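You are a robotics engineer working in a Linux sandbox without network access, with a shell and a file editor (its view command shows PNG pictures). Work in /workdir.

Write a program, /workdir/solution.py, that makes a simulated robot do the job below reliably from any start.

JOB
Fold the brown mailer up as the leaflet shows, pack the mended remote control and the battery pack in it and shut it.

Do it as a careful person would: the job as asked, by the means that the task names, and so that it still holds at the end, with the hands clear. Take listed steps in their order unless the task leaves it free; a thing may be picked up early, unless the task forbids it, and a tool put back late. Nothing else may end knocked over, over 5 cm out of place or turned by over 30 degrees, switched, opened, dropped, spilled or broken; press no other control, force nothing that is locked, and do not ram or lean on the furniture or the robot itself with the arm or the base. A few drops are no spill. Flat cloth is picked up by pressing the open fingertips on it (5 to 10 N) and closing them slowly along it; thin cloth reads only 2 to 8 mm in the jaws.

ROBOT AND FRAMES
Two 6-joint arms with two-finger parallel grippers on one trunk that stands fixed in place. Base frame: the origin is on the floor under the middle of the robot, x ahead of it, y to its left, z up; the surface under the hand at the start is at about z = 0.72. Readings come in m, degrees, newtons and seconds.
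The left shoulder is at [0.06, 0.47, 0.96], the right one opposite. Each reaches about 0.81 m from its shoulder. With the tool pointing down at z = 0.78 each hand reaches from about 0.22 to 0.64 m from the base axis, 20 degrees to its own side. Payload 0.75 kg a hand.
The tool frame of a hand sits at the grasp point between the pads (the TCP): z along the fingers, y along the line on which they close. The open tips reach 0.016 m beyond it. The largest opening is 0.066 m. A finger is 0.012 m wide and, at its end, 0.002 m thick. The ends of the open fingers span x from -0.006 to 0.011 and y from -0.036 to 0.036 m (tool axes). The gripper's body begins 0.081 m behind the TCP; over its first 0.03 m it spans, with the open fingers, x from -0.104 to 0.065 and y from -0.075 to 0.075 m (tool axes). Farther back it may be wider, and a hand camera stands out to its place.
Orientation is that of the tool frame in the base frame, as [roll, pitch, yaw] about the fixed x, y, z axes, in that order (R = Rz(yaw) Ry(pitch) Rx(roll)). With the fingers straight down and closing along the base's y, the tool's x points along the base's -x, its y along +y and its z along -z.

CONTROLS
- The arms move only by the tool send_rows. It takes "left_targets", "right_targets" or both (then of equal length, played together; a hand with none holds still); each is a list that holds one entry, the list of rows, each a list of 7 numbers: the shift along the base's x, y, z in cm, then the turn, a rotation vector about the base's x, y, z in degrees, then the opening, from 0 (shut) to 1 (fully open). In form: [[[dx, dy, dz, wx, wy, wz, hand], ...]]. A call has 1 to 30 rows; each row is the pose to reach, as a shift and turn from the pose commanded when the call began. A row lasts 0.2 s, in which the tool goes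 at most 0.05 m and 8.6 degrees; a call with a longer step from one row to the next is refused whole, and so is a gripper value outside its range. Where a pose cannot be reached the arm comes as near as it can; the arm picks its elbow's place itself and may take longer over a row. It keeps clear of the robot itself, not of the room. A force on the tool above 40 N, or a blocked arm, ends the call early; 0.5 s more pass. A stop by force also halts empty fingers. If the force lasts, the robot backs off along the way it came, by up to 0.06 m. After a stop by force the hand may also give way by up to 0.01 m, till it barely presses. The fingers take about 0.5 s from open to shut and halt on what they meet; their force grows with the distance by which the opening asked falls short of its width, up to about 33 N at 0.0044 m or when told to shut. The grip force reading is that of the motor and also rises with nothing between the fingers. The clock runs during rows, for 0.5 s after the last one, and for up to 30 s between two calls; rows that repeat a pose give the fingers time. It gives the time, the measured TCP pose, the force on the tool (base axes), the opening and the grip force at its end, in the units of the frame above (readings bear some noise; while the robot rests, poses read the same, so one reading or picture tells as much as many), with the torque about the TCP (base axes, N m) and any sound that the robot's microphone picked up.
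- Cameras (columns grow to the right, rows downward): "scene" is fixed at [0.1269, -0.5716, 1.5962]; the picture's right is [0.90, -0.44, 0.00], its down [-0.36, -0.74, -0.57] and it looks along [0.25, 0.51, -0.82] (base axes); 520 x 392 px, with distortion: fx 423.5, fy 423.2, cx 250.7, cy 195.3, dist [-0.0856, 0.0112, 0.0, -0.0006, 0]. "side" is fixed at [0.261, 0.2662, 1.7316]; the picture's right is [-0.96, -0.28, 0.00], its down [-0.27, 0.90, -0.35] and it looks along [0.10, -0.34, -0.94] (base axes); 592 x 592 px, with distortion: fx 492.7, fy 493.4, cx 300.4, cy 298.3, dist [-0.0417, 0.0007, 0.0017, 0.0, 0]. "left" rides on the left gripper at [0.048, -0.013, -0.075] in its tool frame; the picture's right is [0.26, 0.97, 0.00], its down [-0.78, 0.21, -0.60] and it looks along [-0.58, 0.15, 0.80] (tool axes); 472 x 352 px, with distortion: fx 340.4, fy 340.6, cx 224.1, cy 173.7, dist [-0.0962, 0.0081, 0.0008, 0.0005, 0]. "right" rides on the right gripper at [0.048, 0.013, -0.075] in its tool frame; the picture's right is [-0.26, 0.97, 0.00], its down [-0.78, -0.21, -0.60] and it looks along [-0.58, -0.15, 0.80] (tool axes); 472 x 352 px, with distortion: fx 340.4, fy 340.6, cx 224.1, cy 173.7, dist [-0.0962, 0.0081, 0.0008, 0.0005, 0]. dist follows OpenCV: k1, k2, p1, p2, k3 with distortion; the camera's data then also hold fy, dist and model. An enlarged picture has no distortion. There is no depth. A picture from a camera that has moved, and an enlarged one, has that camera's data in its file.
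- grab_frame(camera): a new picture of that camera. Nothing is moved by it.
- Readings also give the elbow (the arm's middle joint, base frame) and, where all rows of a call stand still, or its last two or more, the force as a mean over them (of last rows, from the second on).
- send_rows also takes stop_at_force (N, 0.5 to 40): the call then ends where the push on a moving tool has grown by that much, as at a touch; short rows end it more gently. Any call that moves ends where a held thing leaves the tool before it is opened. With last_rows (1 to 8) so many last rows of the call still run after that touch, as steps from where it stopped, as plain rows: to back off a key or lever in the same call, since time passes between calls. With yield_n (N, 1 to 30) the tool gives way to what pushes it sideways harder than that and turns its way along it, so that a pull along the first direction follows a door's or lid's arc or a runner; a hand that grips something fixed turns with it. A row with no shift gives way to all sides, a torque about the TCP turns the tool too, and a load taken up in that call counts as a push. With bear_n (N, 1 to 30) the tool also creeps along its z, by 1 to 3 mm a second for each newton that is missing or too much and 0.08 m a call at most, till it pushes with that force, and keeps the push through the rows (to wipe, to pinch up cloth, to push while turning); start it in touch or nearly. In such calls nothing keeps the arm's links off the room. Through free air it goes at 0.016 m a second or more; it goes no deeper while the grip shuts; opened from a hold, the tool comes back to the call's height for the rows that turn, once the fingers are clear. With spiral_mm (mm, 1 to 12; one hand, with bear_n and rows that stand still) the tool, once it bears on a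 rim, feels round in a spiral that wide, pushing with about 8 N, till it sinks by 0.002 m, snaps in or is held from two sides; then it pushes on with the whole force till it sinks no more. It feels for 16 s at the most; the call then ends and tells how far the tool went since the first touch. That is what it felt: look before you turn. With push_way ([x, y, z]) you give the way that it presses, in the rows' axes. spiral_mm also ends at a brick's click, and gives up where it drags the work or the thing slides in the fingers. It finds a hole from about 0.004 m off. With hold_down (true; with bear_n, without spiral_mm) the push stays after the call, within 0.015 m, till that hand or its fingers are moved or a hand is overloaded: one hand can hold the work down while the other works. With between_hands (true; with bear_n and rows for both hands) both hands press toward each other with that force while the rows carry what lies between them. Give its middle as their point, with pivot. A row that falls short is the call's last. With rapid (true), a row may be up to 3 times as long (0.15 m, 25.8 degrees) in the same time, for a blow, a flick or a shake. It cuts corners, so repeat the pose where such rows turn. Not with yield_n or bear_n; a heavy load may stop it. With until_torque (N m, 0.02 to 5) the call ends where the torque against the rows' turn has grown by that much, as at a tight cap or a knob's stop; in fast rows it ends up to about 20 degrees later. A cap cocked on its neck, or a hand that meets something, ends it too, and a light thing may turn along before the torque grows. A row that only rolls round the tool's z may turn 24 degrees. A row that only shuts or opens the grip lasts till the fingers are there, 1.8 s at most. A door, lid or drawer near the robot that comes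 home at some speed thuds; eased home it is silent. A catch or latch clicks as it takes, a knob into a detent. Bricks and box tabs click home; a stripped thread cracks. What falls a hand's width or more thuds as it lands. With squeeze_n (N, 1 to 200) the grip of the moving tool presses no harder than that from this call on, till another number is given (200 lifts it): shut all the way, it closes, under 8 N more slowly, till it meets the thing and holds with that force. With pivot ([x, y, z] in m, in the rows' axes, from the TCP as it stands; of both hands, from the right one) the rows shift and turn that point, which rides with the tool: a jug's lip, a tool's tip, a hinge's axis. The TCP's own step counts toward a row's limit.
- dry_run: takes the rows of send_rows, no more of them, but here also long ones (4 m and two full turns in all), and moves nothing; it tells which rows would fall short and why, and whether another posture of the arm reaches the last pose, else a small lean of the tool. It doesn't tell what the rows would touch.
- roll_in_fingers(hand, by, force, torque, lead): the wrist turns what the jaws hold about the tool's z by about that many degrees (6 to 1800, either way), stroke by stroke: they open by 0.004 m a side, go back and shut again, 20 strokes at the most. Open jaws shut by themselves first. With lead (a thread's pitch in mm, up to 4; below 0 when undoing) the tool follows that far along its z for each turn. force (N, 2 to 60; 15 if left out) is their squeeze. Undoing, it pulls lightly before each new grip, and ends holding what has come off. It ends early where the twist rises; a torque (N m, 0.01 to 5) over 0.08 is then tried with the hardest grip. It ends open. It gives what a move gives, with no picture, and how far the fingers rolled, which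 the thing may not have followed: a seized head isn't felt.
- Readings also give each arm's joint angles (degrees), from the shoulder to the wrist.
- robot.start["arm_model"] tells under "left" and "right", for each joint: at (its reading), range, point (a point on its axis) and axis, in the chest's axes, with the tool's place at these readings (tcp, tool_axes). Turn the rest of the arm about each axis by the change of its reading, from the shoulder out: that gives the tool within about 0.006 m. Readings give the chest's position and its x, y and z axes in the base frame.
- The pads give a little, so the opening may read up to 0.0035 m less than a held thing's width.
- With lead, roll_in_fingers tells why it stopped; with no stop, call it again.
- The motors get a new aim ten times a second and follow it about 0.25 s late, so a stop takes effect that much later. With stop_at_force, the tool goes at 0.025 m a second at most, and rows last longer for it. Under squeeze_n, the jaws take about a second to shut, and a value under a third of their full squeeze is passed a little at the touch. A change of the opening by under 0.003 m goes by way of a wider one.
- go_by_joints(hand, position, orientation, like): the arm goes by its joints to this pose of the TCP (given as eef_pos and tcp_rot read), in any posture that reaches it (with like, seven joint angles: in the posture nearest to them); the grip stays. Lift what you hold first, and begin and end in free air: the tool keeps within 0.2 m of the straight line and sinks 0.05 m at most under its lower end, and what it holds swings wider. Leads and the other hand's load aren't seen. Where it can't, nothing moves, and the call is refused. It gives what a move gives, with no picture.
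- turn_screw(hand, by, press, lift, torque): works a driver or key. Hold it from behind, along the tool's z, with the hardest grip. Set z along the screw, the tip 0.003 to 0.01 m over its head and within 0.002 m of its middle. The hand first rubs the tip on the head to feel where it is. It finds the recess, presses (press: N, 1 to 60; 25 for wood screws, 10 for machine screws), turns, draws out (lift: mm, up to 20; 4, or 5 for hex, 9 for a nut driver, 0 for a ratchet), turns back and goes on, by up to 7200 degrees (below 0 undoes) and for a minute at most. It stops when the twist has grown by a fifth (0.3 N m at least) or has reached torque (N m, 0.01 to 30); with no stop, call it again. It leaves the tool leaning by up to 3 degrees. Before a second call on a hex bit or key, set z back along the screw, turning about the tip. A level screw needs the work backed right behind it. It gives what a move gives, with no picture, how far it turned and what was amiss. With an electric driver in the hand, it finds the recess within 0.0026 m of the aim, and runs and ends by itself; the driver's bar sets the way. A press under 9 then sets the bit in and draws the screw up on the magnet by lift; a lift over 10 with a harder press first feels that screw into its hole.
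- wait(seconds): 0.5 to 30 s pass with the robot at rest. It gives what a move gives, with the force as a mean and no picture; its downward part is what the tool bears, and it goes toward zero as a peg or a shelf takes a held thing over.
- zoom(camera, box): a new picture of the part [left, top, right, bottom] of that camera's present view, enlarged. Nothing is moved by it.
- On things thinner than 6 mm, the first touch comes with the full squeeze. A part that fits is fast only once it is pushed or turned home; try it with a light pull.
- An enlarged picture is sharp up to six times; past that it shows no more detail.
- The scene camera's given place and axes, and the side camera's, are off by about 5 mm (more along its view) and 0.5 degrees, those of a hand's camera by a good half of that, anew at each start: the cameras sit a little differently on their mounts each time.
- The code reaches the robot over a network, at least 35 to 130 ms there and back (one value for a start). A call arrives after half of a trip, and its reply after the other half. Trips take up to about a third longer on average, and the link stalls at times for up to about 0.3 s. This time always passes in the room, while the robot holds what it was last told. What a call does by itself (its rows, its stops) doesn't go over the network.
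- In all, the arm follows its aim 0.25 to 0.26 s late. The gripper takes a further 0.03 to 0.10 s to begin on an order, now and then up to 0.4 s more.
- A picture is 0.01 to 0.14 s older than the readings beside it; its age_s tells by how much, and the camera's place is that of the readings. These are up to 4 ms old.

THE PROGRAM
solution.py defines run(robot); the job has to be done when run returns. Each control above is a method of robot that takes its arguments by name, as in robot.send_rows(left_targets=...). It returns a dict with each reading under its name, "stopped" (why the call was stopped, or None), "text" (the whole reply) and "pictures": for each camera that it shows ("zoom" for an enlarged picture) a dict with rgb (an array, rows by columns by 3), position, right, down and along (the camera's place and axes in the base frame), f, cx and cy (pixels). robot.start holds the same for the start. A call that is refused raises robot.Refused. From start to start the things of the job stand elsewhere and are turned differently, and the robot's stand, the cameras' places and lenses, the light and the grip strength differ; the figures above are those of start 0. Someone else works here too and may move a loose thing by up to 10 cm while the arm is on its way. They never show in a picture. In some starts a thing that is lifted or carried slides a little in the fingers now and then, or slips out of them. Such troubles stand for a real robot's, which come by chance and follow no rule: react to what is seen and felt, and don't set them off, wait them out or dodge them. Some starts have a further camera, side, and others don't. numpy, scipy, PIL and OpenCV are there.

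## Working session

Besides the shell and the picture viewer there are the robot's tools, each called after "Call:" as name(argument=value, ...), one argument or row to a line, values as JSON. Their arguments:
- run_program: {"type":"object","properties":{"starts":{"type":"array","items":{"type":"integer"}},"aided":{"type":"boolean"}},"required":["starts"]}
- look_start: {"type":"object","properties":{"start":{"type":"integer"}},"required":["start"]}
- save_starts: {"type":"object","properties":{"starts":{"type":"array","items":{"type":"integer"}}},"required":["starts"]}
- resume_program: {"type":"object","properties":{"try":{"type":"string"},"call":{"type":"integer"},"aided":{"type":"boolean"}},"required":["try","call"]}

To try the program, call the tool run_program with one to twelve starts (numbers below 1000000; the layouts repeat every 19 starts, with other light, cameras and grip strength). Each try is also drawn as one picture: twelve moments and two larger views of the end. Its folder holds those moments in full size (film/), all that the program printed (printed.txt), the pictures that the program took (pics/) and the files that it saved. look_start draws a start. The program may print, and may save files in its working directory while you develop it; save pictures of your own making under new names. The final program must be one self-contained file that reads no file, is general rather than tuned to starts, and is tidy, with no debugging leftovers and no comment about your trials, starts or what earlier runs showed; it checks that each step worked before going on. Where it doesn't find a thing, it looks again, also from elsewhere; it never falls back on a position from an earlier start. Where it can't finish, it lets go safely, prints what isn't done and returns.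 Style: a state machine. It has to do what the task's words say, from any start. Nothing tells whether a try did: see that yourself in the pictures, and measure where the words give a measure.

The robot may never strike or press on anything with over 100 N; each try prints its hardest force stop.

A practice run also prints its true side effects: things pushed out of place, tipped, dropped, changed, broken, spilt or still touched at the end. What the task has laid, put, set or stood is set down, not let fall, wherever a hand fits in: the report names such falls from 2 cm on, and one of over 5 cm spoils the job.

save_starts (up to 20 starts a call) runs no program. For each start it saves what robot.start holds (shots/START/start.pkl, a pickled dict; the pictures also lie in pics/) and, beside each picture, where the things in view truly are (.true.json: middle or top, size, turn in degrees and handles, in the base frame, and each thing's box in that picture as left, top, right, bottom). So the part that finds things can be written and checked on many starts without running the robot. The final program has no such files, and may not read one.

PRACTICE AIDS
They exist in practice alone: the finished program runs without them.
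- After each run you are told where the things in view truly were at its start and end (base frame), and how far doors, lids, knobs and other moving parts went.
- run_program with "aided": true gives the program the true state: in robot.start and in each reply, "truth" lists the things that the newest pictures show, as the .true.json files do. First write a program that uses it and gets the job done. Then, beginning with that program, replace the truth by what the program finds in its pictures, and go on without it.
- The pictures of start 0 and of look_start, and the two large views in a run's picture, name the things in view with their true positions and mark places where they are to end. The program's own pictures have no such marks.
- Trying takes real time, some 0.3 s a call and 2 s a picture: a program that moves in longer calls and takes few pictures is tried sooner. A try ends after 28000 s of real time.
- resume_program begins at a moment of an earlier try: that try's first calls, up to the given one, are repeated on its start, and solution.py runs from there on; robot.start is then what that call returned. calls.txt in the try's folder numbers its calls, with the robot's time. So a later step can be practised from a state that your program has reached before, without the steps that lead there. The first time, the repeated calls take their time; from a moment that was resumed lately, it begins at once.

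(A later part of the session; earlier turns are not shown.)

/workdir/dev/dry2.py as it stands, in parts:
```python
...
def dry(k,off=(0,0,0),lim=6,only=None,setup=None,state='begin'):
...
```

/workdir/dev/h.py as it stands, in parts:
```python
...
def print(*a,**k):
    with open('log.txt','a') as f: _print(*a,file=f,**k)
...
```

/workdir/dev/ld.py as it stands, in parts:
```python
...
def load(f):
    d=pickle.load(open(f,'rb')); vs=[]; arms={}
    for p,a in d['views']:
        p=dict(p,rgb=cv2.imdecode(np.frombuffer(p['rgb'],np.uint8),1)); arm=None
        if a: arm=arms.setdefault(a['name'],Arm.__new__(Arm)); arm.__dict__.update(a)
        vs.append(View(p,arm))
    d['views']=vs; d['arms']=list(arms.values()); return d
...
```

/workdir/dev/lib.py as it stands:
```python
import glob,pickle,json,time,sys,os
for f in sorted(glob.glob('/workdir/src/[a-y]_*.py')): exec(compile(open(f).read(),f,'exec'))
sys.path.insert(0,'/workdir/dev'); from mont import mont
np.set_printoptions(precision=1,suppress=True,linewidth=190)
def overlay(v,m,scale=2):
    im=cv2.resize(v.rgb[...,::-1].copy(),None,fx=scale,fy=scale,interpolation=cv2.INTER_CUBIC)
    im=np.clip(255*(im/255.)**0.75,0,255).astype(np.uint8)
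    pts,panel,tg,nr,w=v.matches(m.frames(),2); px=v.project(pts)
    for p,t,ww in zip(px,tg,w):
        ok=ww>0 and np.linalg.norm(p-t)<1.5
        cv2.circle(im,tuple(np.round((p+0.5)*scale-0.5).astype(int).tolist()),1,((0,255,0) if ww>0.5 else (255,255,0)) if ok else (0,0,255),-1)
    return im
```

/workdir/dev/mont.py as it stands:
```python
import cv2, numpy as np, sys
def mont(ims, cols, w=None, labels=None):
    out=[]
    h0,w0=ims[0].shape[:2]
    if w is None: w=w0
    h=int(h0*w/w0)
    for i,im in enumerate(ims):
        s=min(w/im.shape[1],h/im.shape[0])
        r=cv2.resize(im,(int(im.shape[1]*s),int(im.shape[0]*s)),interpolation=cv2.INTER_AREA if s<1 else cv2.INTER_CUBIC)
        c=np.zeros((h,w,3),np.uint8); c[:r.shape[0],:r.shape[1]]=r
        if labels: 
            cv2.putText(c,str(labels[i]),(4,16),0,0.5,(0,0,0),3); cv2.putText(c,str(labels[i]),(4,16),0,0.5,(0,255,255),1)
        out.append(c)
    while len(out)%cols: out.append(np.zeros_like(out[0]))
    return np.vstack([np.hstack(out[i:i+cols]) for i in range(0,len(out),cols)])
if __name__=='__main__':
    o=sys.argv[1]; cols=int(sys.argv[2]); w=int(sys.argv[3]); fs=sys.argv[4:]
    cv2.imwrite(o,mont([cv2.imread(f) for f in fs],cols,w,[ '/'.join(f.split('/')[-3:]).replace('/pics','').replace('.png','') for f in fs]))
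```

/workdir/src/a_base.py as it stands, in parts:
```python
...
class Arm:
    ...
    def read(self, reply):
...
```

```bash
cd /workdir; cat src/d_see.py; sed -n '110,190p' src/b_model.py
```

```text
# ---------------------------------------------------------------- seeing
# Lengths are millimetres in the base frame here.

CALIBRATION_SPREAD = np.r_[0.03, 0.015, 0.015, 0.06, 0.03, 0.06, [0.003] * 3, [0.007] * 3, [0.003] * 3, [0.005] * 3]
FINGER = np.array([(x, y, z) for z, xs, ys in ((18, (-7, 12), (-1.5, 5)), (-45, (-30, 32), (3, 40)))
                   for x in xs for y in ys], float)

SWING = {"front": (0, 105), "back": (0, 105), "lid": (-15, 96), "flap": (-15, 115), "outer": (0, 96), "top": (0, 105),
         "inner": (-6, 120)}


def sample(image, points):
    return cv2.remap(image, np.ascontiguousarray(points, np.float32), None, cv2.INTER_LINEAR)


class View:
    """One picture: which pixels show card and which the bare table, and where its camera was."""

    def __init__(self, picture, arm=None):
        self.arm, self.slip = arm, np.zeros(6)
        self.focal = np.array([picture["f"], picture.get("fy", picture["f"])])
        self.centre = np.array([picture["cx"], picture["cy"]])
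        self.eye = axes, place = camera_pose(picture)
        if arm:
            self.eye, R = arm.eye, axes @ arm.eye[0].T
            self.q = arm.solve(place - R @ (arm.eye[1] + TIP), R, arm.q)
        self.locate()
        lens = np.array([[self.focal[0], 0, self.centre[0]], [0, self.focal[1], self.centre[1]], [0, 0, 1]])
        self.rgb = cv2.undistort(picture["rgb"], lens, np.array(picture.get("dist", [0] * 5), float))
        self.classify()

    def locate(self):
        axes, place = self.eye
        if self.arm:
            tip, R = self.arm.pose(self.q)
            axes, place = R @ axes @ spin(self.arm.mount[3:]), tip + R @ (place + self.arm.mount[:3])
        self.axes, self.place = spin(self.slip[3:]) @ axes, place * 1000 + self.slip[:3]

    def project(self, points):
        seen = (points - self.place) @ self.axes
        depth = np.maximum(seen[..., 2], 15)
        return np.stack([self.centre[k] + self.focal[k] * seen[..., k] / depth for k in (0, 1)], -1)

    def rays(self, pixels):
        """Directions through pixels, of depth one."""
        flat = (np.asarray(pixels, float) - self.centre) / self.focal
        return np.concatenate([flat, np.ones_like(flat[..., :1])], -1) @ self.axes.T

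    def classify(self):
        colour = cv2.GaussianBlur(self.rgb.astype(np.float32), (0, 0), 0.6) + 4
        red, green, blue = np.moveaxis(np.log(colour), 2, 0)
        free = np.pad(np.ones(np.subtract(red.shape, 4), np.uint8), 2)
        if self.arm:
            for side in (1, -1):
                finger = (FINGER + Y * self.arm.opening * 500) * [1, side, 1] / 1000 - TIP - self.eye[1]
                seen = finger @ self.eye[0]
                corners = self.centre + self.focal * seen[:, :2] / np.maximum(seen[:, 2:], 0.005)
                cv2.fillConvexPoly(free, cv2.convexHull(corners.astype(np.int32)), 0)
        self.free, free = free.astype(np.float32), free > 0
        light, warmth = colour[..., 1], red - (green + blue) / 2
        bright = free & (light > 0.55 * np.percentile(light[free], 90))
        warmth -= np.percentile(warmth[bright], 10)
        bare = bright & (warmth < 0.12)
        light, yellowness = light / np.median(light[bare]), green - blue - np.median((green - blue)[bare])
        yellow = free & ((yellowness > 0.3 + 1.3 * (red - green)) | (yellowness > 0.22) & (light > 1.1))
        patch = cv2.connectedComponents((yellow | free & (light > 1.27)).astype(np.uint8))[1]
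        glossy = (np.bincount(patch.ravel(), yellow.ravel()) > 0.05 * np.bincount(patch.ravel()))[patch]
        dark = free & (warmth < 0.22) & (light < 0.6)
        self.card = (free & ~yellow & (warmth > 0.22) & (light > 0.08)).astype(np.float32)
        self.table = (free & (warmth < 0.22) & (light > (0.17 if self.arm else 0.36))).astype(np.float32)
        self.warmth = np.clip(warmth, 0, 0.42)
        self.slope = np.dstack([cv2.Sobel(green, -1, 1, 0), cv2.Sobel(green, -1, 0, 1)]) / 8
        self.votes = {"card": self.card - self.table}
        self.tones = {"yellow": 2 * red - blue, "dark": -red}
        for name, mask in (("yellow", glossy), ("dark", dark)):
            closed = cv2.morphologyEx(mask.astype(np.float32), cv2.MORPH_CLOSE, np.ones((9, 9)))
            self.votes[name] = (2 * closed - 1) * self.free

    def poll(self, votes, solids):
        """Sum of the votes that these convex solids cover."""
        mask = np.zeros(votes.shape, np.uint8)
        for corners in (self.project(np.asarray(solids)) * 16).astype(np.int32):
            cv2.fillConvexPoly(mask, cv2.convexHull(corners), 1, cv2.LINE_8, 4)
        return float(np.vdot(votes, mask))

    def depth(self, frames, pixels):
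        """Depth of the mailer along the rays through these pixels; infinite where they miss it."""
        corners, (u, v) = self.project(solids_of(frames)), pixels.T
        low, high = corners.min(1), corners.max(1)
        panel, k = np.nonzero((u > low[:, :1]) & (u < high[:, :1]) & (v > low[:, 1:]) & (v < high[:, 1:]))
        start = np.einsum("ki,kij->kj", self.place - frames[1], frames[0])[panel].T
        rays = (self.rays(pixels) @ frames[0])[panel, k].T
        nearest = np.full(len(pixels), np.inf)
        for face in (0, CARD):
            depth = (face - start[2]) / (rays[2] + 1e-12)
            column, row = ((start[:2] + rays[:2] * depth) * 2 + 600.5).clip(0, 1199).astype(int)
            hit = (BLANK[row, column] == panel) & (depth > 0)
            np.minimum.at(nearest, k[hit], depth[hit])
        return nearest

    def contours(self, frames, stride=1):
        """The rim points in sight: places, panels, pixels, normals, and whether the table lies behind them."""
        panel, cut = RIM_PANEL[::stride], RIM_CUT[::stride]
        turns = frames[0][panel]
        middle = np.einsum("nij,nj->ni", turns, RIM[::stride]) + frames[1][panel]
        outward, up = np.einsum("nij,nj->ni", turns, RIM_NORMAL[::stride]), turns[:, :, 2]
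        sight = self.place - middle
        facing, cut_shows = np.einsum("ni,ni->n", up, sight), np.einsum("ni,ni->n", outward, sight) > 0
        edge = middle + up * (np.sign(facing) * np.where(cut_shows, -CARD / 2, CARD / 2))[:, None]
        pixels = self.project(edge)
        along = self.project(edge + np.cross(up, outward)) - pixels
        length = np.hypot(*along.T) + 1e-9
        normals = along[:, ::-1] * [1, -1] / length[:, None]
        normals *= np.sign(np.einsum("ni,ni->n", self.project(edge + outward) - pixels, normals))[:, None]
        depth = -sight @ self.axes[:, 2]
        shown = (depth > 30) & (sample(self.free, pixels[None])[0] > 0.9) & (length * depth > 0.3 * self.focal[0])
        before, behind = np.full((2, len(shown)), np.inf)
        before[shown], behind[shown] = self.depth(frames, np.r_[pixels[shown], (pixels + 2.5 * normals)[shown]]).reshape(2, -1)
        clear = np.isinf(behind)
        shown &= (before > depth - 7) & (clear | (cut & (behind > depth + 12)))
        edge = np.where((cut_shows & ~clear)[:, None], middle, edge)[shown]
        return edge, panel[shown], self.project(edge), normals[shown], clear[shown]

    def strength(self, pixels, normals, clear, offsets):
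        """How much like the mailer's rim the picture looks at these offsets from the points."""
        line = (pixels[:, None] + normals[:, None] * offsets[None, :, None]).astype(np.float32)
        step = np.repeat(normals[:, None], len(offsets), 1).astype(np.float32)
        inside = sample(self.card, line - 2.5 * step)
        against_table = (sample(self.warmth, line - step) - sample(self.warmth, line + step)) / 0.25
        against_card = sum(weight * np.abs(np.einsum("nki,ni->nk", sample(self.slope, line + shift * step), normals))
                           for shift, weight in ((-1.2, 0.3), (0, 0.4), (1.2, 0.3))) / 0.08
        return inside * np.where(clear[:, None], against_table * sample(self.table, line + 2.5 * step),
                                 against_card * sample(self.card, line + 3 * step))

    def matches(self, frames, reach):
        """Rim points with the pixels where they are seen, their normals and their weights."""
        points, panel, pixels, normals, clear = self.contours(frames)
        if not len(points):
            return points, panel, pixels, normals, np.zeros(0)
        offsets = np.arange(-reach - 1, reach + 1.1, 0.5)
        strength = self.strength(pixels, normals, clear, offsets)
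        best = (strength * np.exp(-0.5 * (offsets / reach) ** 2)).argmax(1).clip(1, len(offsets) - 2)
        before, peak, after = (strength[np.arange(len(best)), best + k] for k in (-1, 0, 1))
        found = offsets[best] + 0.25 * np.clip((before - after) / np.minimum(before - 2 * peak + after, -1e-6), -1, 1)
        weights = (peak > 0.45) * np.where(clear, 1.0, 0.3)
        return points, panel, pixels + normals * found[:, None], normals, weights

    def calibration_slopes(self):
        """How the camera shifts and turns with each figure of its arm's calibration."""
        axes, place, columns = self.axes, self.place, []
        for figures in (self.arm.offsets, self.arm.stand, self.arm.mount):
            for k in range(6):
                figures[k] += 1e-5
                self.locate()
                columns.append(np.r_[self.place - place, log_turn(self.axes @ axes.T)] / 1e-5)
                figures[k] -= 1e-5
        self.locate()
        return np.array(columns).T


def fit(mailer, views, spread, slip, reaches, arms=()):
    """Bring the model's rims onto those in the pictures.

    spread tells how far the mailer's state may be off, slip how far each camera may be (mm, radians).
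    The given arms are calibrated on the way. Returns the uncertainty left in the state.
    """
    start, count = mailer.state.copy(), len(mailer.state)
    first_view = count + 18 * len(arms)
    prior = np.r_[spread, np.tile(CALIBRATION_SPREAD, len(arms)), np.tile(np.repeat(slip, 3), len(views))] ** -2.0
    for reach in reaches:
        found = [view.matches(mailer.frames(), reach) for view in views]
        frames, scale = mailer.frames(), max(0.8, reach / 3)
        away = np.concatenate([mailer.state - start, *[np.r_[a.offsets, a.stand, a.mount] for a in arms],
                               *[view.slip for view in views]])
        axes = np.einsum("kij,kj->ki", frames[0], CREASE)
        hinges = np.einsum("kij,kj->ki", frames[0], HINGE) + frames[1]
        rows, errors, weights = [], [], []
        for number, (view, (points, panel, targets, normals, weight)) in enumerate(zip(views, found)):
            pixels = view.project(points)
            pull = np.stack([((view.project(points + 0.1 * axis) - pixels) * normals).sum(1) / 0.1
                             for axis in (X, Y, Z)], 1)
            camera = -np.hstack([pull, np.cross(points - view.place, pull)])
            slopes = np.zeros((len(points), len(prior)))
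            slopes[:, :2] = pull[:, :2]
            swing = np.cross(axes, points[:, None] - hinges)
            slopes[:, 2:count] = np.radians((swing * pull[:, None]).sum(2)) * CARRIED[panel]
            slopes[:, first_view + 6 * number:][:, :6] = camera
            if view.arm in arms:
                slopes[:, count + 18 * arms.index(view.arm):][:, :18] = camera @ view.calibration_slopes()
            rows.append(slopes)
            errors.append(((targets - pixels) * normals).sum(1))
            weights.append(weight)
        slopes, errors, weights = np.vstack(rows), np.concatenate(errors), np.concatenate(weights)
        change = np.zeros(len(prior))
        for softness in (2.0, 1.3, 1.0):
            left = (errors - slopes @ change) / (scale * softness)
            trust = weights / (1 + left ** 2) ** 2 / (1.5 * scale) ** 2
            normal = slopes.T @ (slopes * trust[:, None]) + np.diag(prior)
            change = np.linalg.solve(normal, slopes.T @ (trust * errors) - prior * away)
        mailer.state += change[:count]
        for arm, figures in zip(arms, change[count:first_view].reshape(-1, 3, 6)):
            arm.offsets, arm.stand, arm.mount = np.array([arm.offsets, arm.stand, arm.mount]) + figures
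        for view, figures in zip(views, change[first_view:].reshape(-1, 6)):
            view.slip += figures
            view.locate()
    return np.sqrt(np.diag(np.linalg.inv(normal)))[:count]


def climb(thing, views, figures, steps):
    """Shift the given figures of the state, in ever finer steps, for as long as the model covers the thing better."""
    best = thing.cover(views)
    for step in steps:
        better = True
        while better:
            better = False
            for k in figures:
                for change in (step, -step) if k < 2 else (step / 2, -step / 2):
                    thing.state[k] += change
                    score = thing.cover(views)
                    if score > best + 1:
                        best, better = score, True
                        break
                    thing.state[k] -= change
    return best


def search(thing, views, places, yaws):
    """Find a thing near the best of these places and turns."""
    tried = []
    for place in places:
        for yaw in yaws:
            thing.state[:3] = *place, yaw
            tried.append((thing.cover(views), *place, yaw))
    results = []
    for _, *thing.state[:3] in sorted(tried, reverse=True)[:8]:
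        results.append((climb(thing, views, (0, 1, 2), (16, 8, 4, 2, 1)), *thing.state[:3]))
    thing.state[:3] = max(results)[1:]


def grid(xs, ys):
    return [(x, y) for x in xs for y in ys]


def rim_marks(mailer, views, stride=1):
    """For each rim point in sight, how well an edge shows there, from 0 to 1."""
    frames, marks = mailer.frames(), [np.zeros(0)]
    for view in views:
        _, _, pixels, normals, clear = view.contours(frames, stride)
        if len(pixels):
            marks.append(view.strength(pixels, normals, clear, np.arange(-1.5, 1.6, 0.75)).max(1).clip(0, 1))
    return np.concatenate(marks)


def likeness(mailer, views, stride=1):
    return mailer.cover(views) + 12 * stride * (rim_marks(mailer, views, stride) - 0.5).sum()


def tucked_in(mailer, crease):
    """The angle of a crease that lies hidden in a locked side wall or under the shut lid, else None."""
    name, side = (crease, 0) if isinstance(crease, str) else crease
    if name in ("top", "inner", "front ear", "back ear") and mailer["outer", side] > 80:
        return {"top": 81, "inner": 98}.get(name, 90)
    if name in ("wing", "flap") and mailer["lid"] > 72:
        return 90


def scan(mailer, views, crease):
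    """Try a crease at all angles and keep the one that looks best; tell whether that changed it much."""
    start, scores = mailer[crease], []
    if tucked_in(mailer, crease):
        mailer[crease] = tucked_in(mailer, crease)
        return False
    low, high = SWING.get(crease if isinstance(crease, str) else crease[0], (-45, 125))
    for angle in [start, *np.arange(low, high, 3.0)]:
        mailer[crease] = angle
        scores.append((likeness(mailer, views, 2) - 0.3 * abs(angle - start), angle))
    mailer[crease] = max(scores)[1]
    return abs(mailer[crease] - start) > 4


def measure(mailer, views, creases, earlier):
    """Update the mailer's state from pictures, and tell whether the model then agrees with them.

    The named creases may stand at any angle. The search begins at the expected angles, at the earlier ones,
    and at those of a side wall that has sprung out.
    """
    results, starts = [], [mailer.state.copy(), np.r_[mailer.state[:3], earlier[3:]]][:1 + bool(creases)]
    for side in (1, -1):
        if ("outer", side) in creases:
            starts.append(mailer.state.copy())
            starts[-1][[figure((name, side)) for name in SIDE_CREASES]] = 52
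    for mailer.state in starts:
        for _ in range(3):
            spread = np.r_[10, 10, 3, [0.1 if tucked_in(mailer, name) else 8 if name in creases else 2
                                       for name in NAMES[1:]]]
            climb(mailer, views, (0, 1, 2), (8, 4, 2))
            fit(mailer, views, spread, (0.6, 0.0015), (6, 4, 2))
            if not any([scan(mailer, views, crease) for crease in creases]):
                break
        fit(mailer, views, spread, (0.6, 0.0015), (3, 2, 2))
        results.append((likeness(mailer, views), mailer.state.tolist()))
    mailer.state = np.array(max(results)[1])
    marks = rim_marks(mailer, views)
    mailer.q = len(marks), np.mean(marks > 0.45)
    return len(marks) > 50 * len(views) and np.mean(marks > 0.45) > 0.66


def spot(item, views):
    """Find an item in pictures, lying flat or on its edge; tell how clearly it is there, up to 1."""
    plan = np.dstack(np.meshgrid(np.arange(170, 680, 3.0), np.arange(-640, 250, 3.0)))
    around, found = np.dstack(np.meshgrid(*[np.arange(-81, 82, 3.0)] * 2)), []
    for item.size in item.postures:
        tops = np.dstack([plan, np.full(plan.shape[:2], TABLE * 1000 + item.size[2])])
        votes = sum(sample(view.votes[item.colour], view.project(tops)) for view in views)
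        best = []
        for yaw in range(0, 180, 10):
            outside = (np.abs(around @ turn(Z, yaw)[:2, :2]) - np.divide(item.size[:2], 2)).max(2)
            scores = cv2.filter2D(votes, -1, 2.0 * (outside < 0) - (outside < 12))
            best.append((scores.max(), *plan.reshape(-1, 2)[scores.argmax()], yaw))
        for _, *item.state[:] in sorted(best, reverse=True)[:3]:
            climb(item, views, (0, 1, 2), (8, 4, 2, 1))
            found.append((item.showing(views) - 0.1 * item.postures.index(item.size), item.cover(views),
                          item.size, [*item.state]))
    item.size, item.state[:] = max(found)[2:]
    return item.showing(views)
    def __init__(self, x, y, yaw):
        super().__init__(x, y, yaw)
        self.state = np.r_[self.state, np.zeros(len(NAMES) - 1)]

    def __getitem__(self, crease):
        return self.state[figure(crease)]

    def __setitem__(self, crease, degrees):
        self.state[figure(crease)] = degrees

    def frames(self):
        """For each panel, the turn and the shift (mm) that take it from the flat blank to where it is."""
        turns = Rotation.from_rotvec(CREASE * self.state[2:, None], degrees=True).as_matrix()
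        shifts = HINGE - np.einsum("kij,kj->ki", turns, HINGE)
        shifts[0] = self.origin * 1000
        for k, parent in enumerate(PARENT[1:], 1):
            turns[k], shifts[k] = turns[parent] @ turns[k], shifts[parent] + turns[parent] @ shifts[k]
        return turns, shifts

    def cover(self, views):
        """Card pixels less table pixels under the model."""
        solids = solids_of(self.frames())
        return sum(view.poll(view.votes["card"], solids) for view in views)


def solids_of(frames):
    """The corners of each panel."""
    return CORNERS @ frames[0].transpose(0, 2, 1) + frames[1][:, None]


def figure(crease):
    """Where a crease's angle stands in the mailer's state."""
    return NAMES.index(crease) + 2


class Item(Place):
    """A block-shaped thing to pack; its x runs along its length."""

    def __init__(self, name, colour, length, width, height):
        super().__init__(0, 0, 0)
        self.name, self.colour = name, colour
        self.postures = (length, width, height), (length, height, width)
        self.size = self.postures[0]

    def solid(self):
        length, width, height = self.size
        corners = [(x * length / 2, y * width / 2, z) for x in (-1, 1) for y in (-1, 1) for z in (1, height - 1)]
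        return corners @ self.axes.T + self.origin * 1000

    def contrast(self, view, gaps):
        """How much it stands out at the visible points of its outline, between places these gaps (mm) to both sides."""
        hull = cv2.convexHull(view.project(self.solid()).astype(np.float32))[:, 0]
        sides = np.roll(hull, -1, axis=0) - hull
        lengths = np.linalg.norm(sides, axis=1) + 1e-6
        along = (np.arange(OUTLINE_POINTS) + 0.5) / OUTLINE_POINTS * lengths.sum()
        k = np.searchsorted(np.cumsum(lengths), along)
        ways = sides[k] / lengths[k, None]
        points = hull[k] + ways * (along - np.cumsum(lengths)[k] + lengths[k])[:, None]
        scale = view.focal[0] / np.linalg.norm(self.origin * 1000 - view.place)
        out = ways[:, ::-1] * [1, -1] * np.multiply(gaps, scale)[:, None, None]
        inner, outer = (sample(view.tones[self.colour], points + side * out) for side in (-1, 1))
        free = sample(view.free, points - out) * sample(view.free, points + out) > 0.9
        return (inner - outer)[free]

    def cover(self, views):
        return sum(np.clip(self.contrast(view, (1.2, 3, 7)), -0.1, 0.4).sum() for view in views) * 10

    def showing(self, views, least=0.75):
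        """The share of its outline that shows; that much of it at least must be in sight, and it must have its colour."""
        steps = np.concatenate([self.contrast(view, [3]) for view in views])
        votes = sum(view.poll(view.votes[self.colour], [self.solid()]) for view in views)
        area = sum(view.poll(view.free, [self.solid()]) for view in views)
        self.q = len(steps) / OUTLINE_POINTS / len(views), votes / (area + 1), np.median(np.r_[steps, 0])
        if len(steps) < least * OUTLINE_POINTS * len(views) or votes < 0:
            return 0
        return np.mean(steps > 0.18)
```

```bash
cd /workdir; cat > /tmp/d5.py <<'E'
import pickle,glob,numpy as np,re
for d in sorted(glob.glob('/workdir/runs/08[0158]_*'))+sorted(glob.glob('/workdir/runs/078_*')):
    st={}; cur=''
    for l in open(d+'/log.txt'):
        if l.startswith('-- m'): cur=l.split()[2]
        if l.startswith(('look','item')): st[l.split()[0]]=cur
    out=[]; prev=None; it={}
    for f in sorted(glob.glob(d+'/look*.pkl')):
        L=pickle.load(open(f,'rb')); e=L['truth'][:3]-L['before'][:3]
        if np.hypot(*e[:2])>25 and (prev is None or np.hypot(*(L['truth'][:2]-prev))>20) and st.get(f[-10:-4])not in('shut',): out.append((f[-6:-4],st.get(f[-10:-4]),e.round().tolist()))
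        prev=L['truth'][:2]
    for f in sorted(glob.glob(d+'/item*.pkl')):
        L=pickle.load(open(f,'rb'))
        if 'truth' in L:
            if L['item'] in it and np.abs(it[L['item']]-L['truth']).max()>5: out.append((f[-6:-4],L['item'][:3],(L['truth']-it[L['item']]).round().tolist()))
            it[L['item']]=L['truth']
    if out: print(d[14:],out)
E
python3 /tmp/d5.py; cat dev/ld.py
```

```text
080_start3 [('29', 'rem', [54.0, 331.0, -69.0])]
080_start5 [('15', 'back_wall', [-26.0, -3.0, -4.0]), ('30', 'rem', [36.0, 361.0, 264.0])]
080_start6 [('11', 'back_wall', [-28.0, -2.0, -4.0]), ('13', 'back_wall', [-27.0, -2.0, -5.0])]
080_start7 [('30', 'rem', [93.0, 366.0, 273.0]), ('35', 'bat', [-11.0, 355.0, 189.0])]
080_start8 [('11', 'back_wall', [-26.0, -1.0, -4.0])]
080_start9 [('15', 'back_wall', [-41.0, -4.0, -3.0]), ('32', 'rem', [70.0, 311.0, 298.0])]
081_start8 [('01', '', [26.0, -84.0, 7.0])]
085_start1 [('38', 'rem', [60.0, -28.0, 5.0])]
088_start22 [('07', 'lid_up', [-24.0, -24.0, -14.0])]
088_start27 [('30', 'pack', [-58.0, 169.0, -48.0])]
078_start0 [('20', 'rem', [9.0, -88.0, -8.0])]
078_start1 [('16', 'back_wall', [-31.0, -4.0, -1.0])]
078_start2 [('27', 'lid_flaps', [60.0, 25.0, 40.0]), ('28', 'lid_flaps', [6.0, 43.0, 9.0])]
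exec(open('/workdir/dev/lib.py').read())
def short(n): return n if isinstance(n,str) else ('R' if n[1]>0 else 'L')+''.join(w[0] for w in n[0].split())
def load(f):
    d=pickle.load(open(f,'rb')); vs=[]; arms={}
    for p,a in d['views']:
        p=dict(p,rgb=cv2.imdecode(np.frombuffer(p['rgb'],np.uint8),1)); arm=None
        if a: arm=arms.setdefault(a['name'],Arm.__new__(Arm)); arm.__dict__.update(a)
        vs.append(View(p,arm))
    d['views']=vs; d['arms']=list(arms.values()); return d
def mk(st): m=Mailer(0,0,0); m.state[:]=st; return m
def tstate(d): return np.where(d['known'],d['truth'],d['before'])
def show(st,known=None,lim=3): return ' '.join('%s=%.0f'%(short(n),st[figure(n)]) for n in NAMES[1:] if (known is None or known[figure(n)]) and abs(st[figure(n)])>=lim)
def grid_im(ims,cols,out):
    while len(ims)%cols: ims.append(ims[0]*0)
    cv2.imwrite(out,np.vstack([np.hstack(ims[i:i+cols]) for i in range(0,len(ims),cols)]))
```

```bash
cd /workdir; awk '$2>637 && $2<664' runs/088_start22/calls.txt | cut -d' ' -f2 | tr '\n' ' '; echo; cat > /tmp/d6.py <<'E'
import sys; __name__='x'; exec(open('/workdir/dev/dry2.py').read())
S=pickle.load(open('/workdir/runs/088_start27/mark23.pkl','rb'))
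def setup(job):
    for a in job.arms: a.__dict__.update(S['arms'][a.name])
    job.mailer.state[:]=S['mailer']; job.unpacked=job.unpacked[2-S['unpacked']:]; job.lid_flaps=lambda:None; print(S['unpacked'],S['mailer'][:8])
dry(8,(0,0,0),25,['put'],setup,'pack')
E
python3 /tmp/d6.py; R=runs/088_start27; python3 dev/mont.py view/m.png 3 440 $R/pics/307_right.png $R/pics/313_right.png $R/pics/324_left.png
```

```text
637.2 637.2 639.5 639.6 641.6 643.2 649.6 650.4 651.2 652.0 655.0 659.7 662.7 662.8 662.9 
1 [363.9  -0.8 -89.9  88.5  80.6  12.3  -2.1  87.2]
8 pack>put 371 of 28 {'rroom': (20, 0, '[21. 50. 76.  1. 80.  7.]'), 'r:Rw': (5, 7, 'd405')}
8 pack>put 374 of 12 {'rroom': (16, 11, '[ 63.  54.  69. -31.  50. -96.]'), 'r:front': (10, 10, 'd405')}
8 pack>put 376 of 20 {'rroom': (16, 0, '[ 63.  54.  69. -31.  50. -96.]'), 'r:front': (11, 2, 'd405'), 'r:Rt': (24, 2, 'fing'), 'r:Lt': (24, 2, 'fing')}
The mailer is folded, packed and shut.
8 29 s
```

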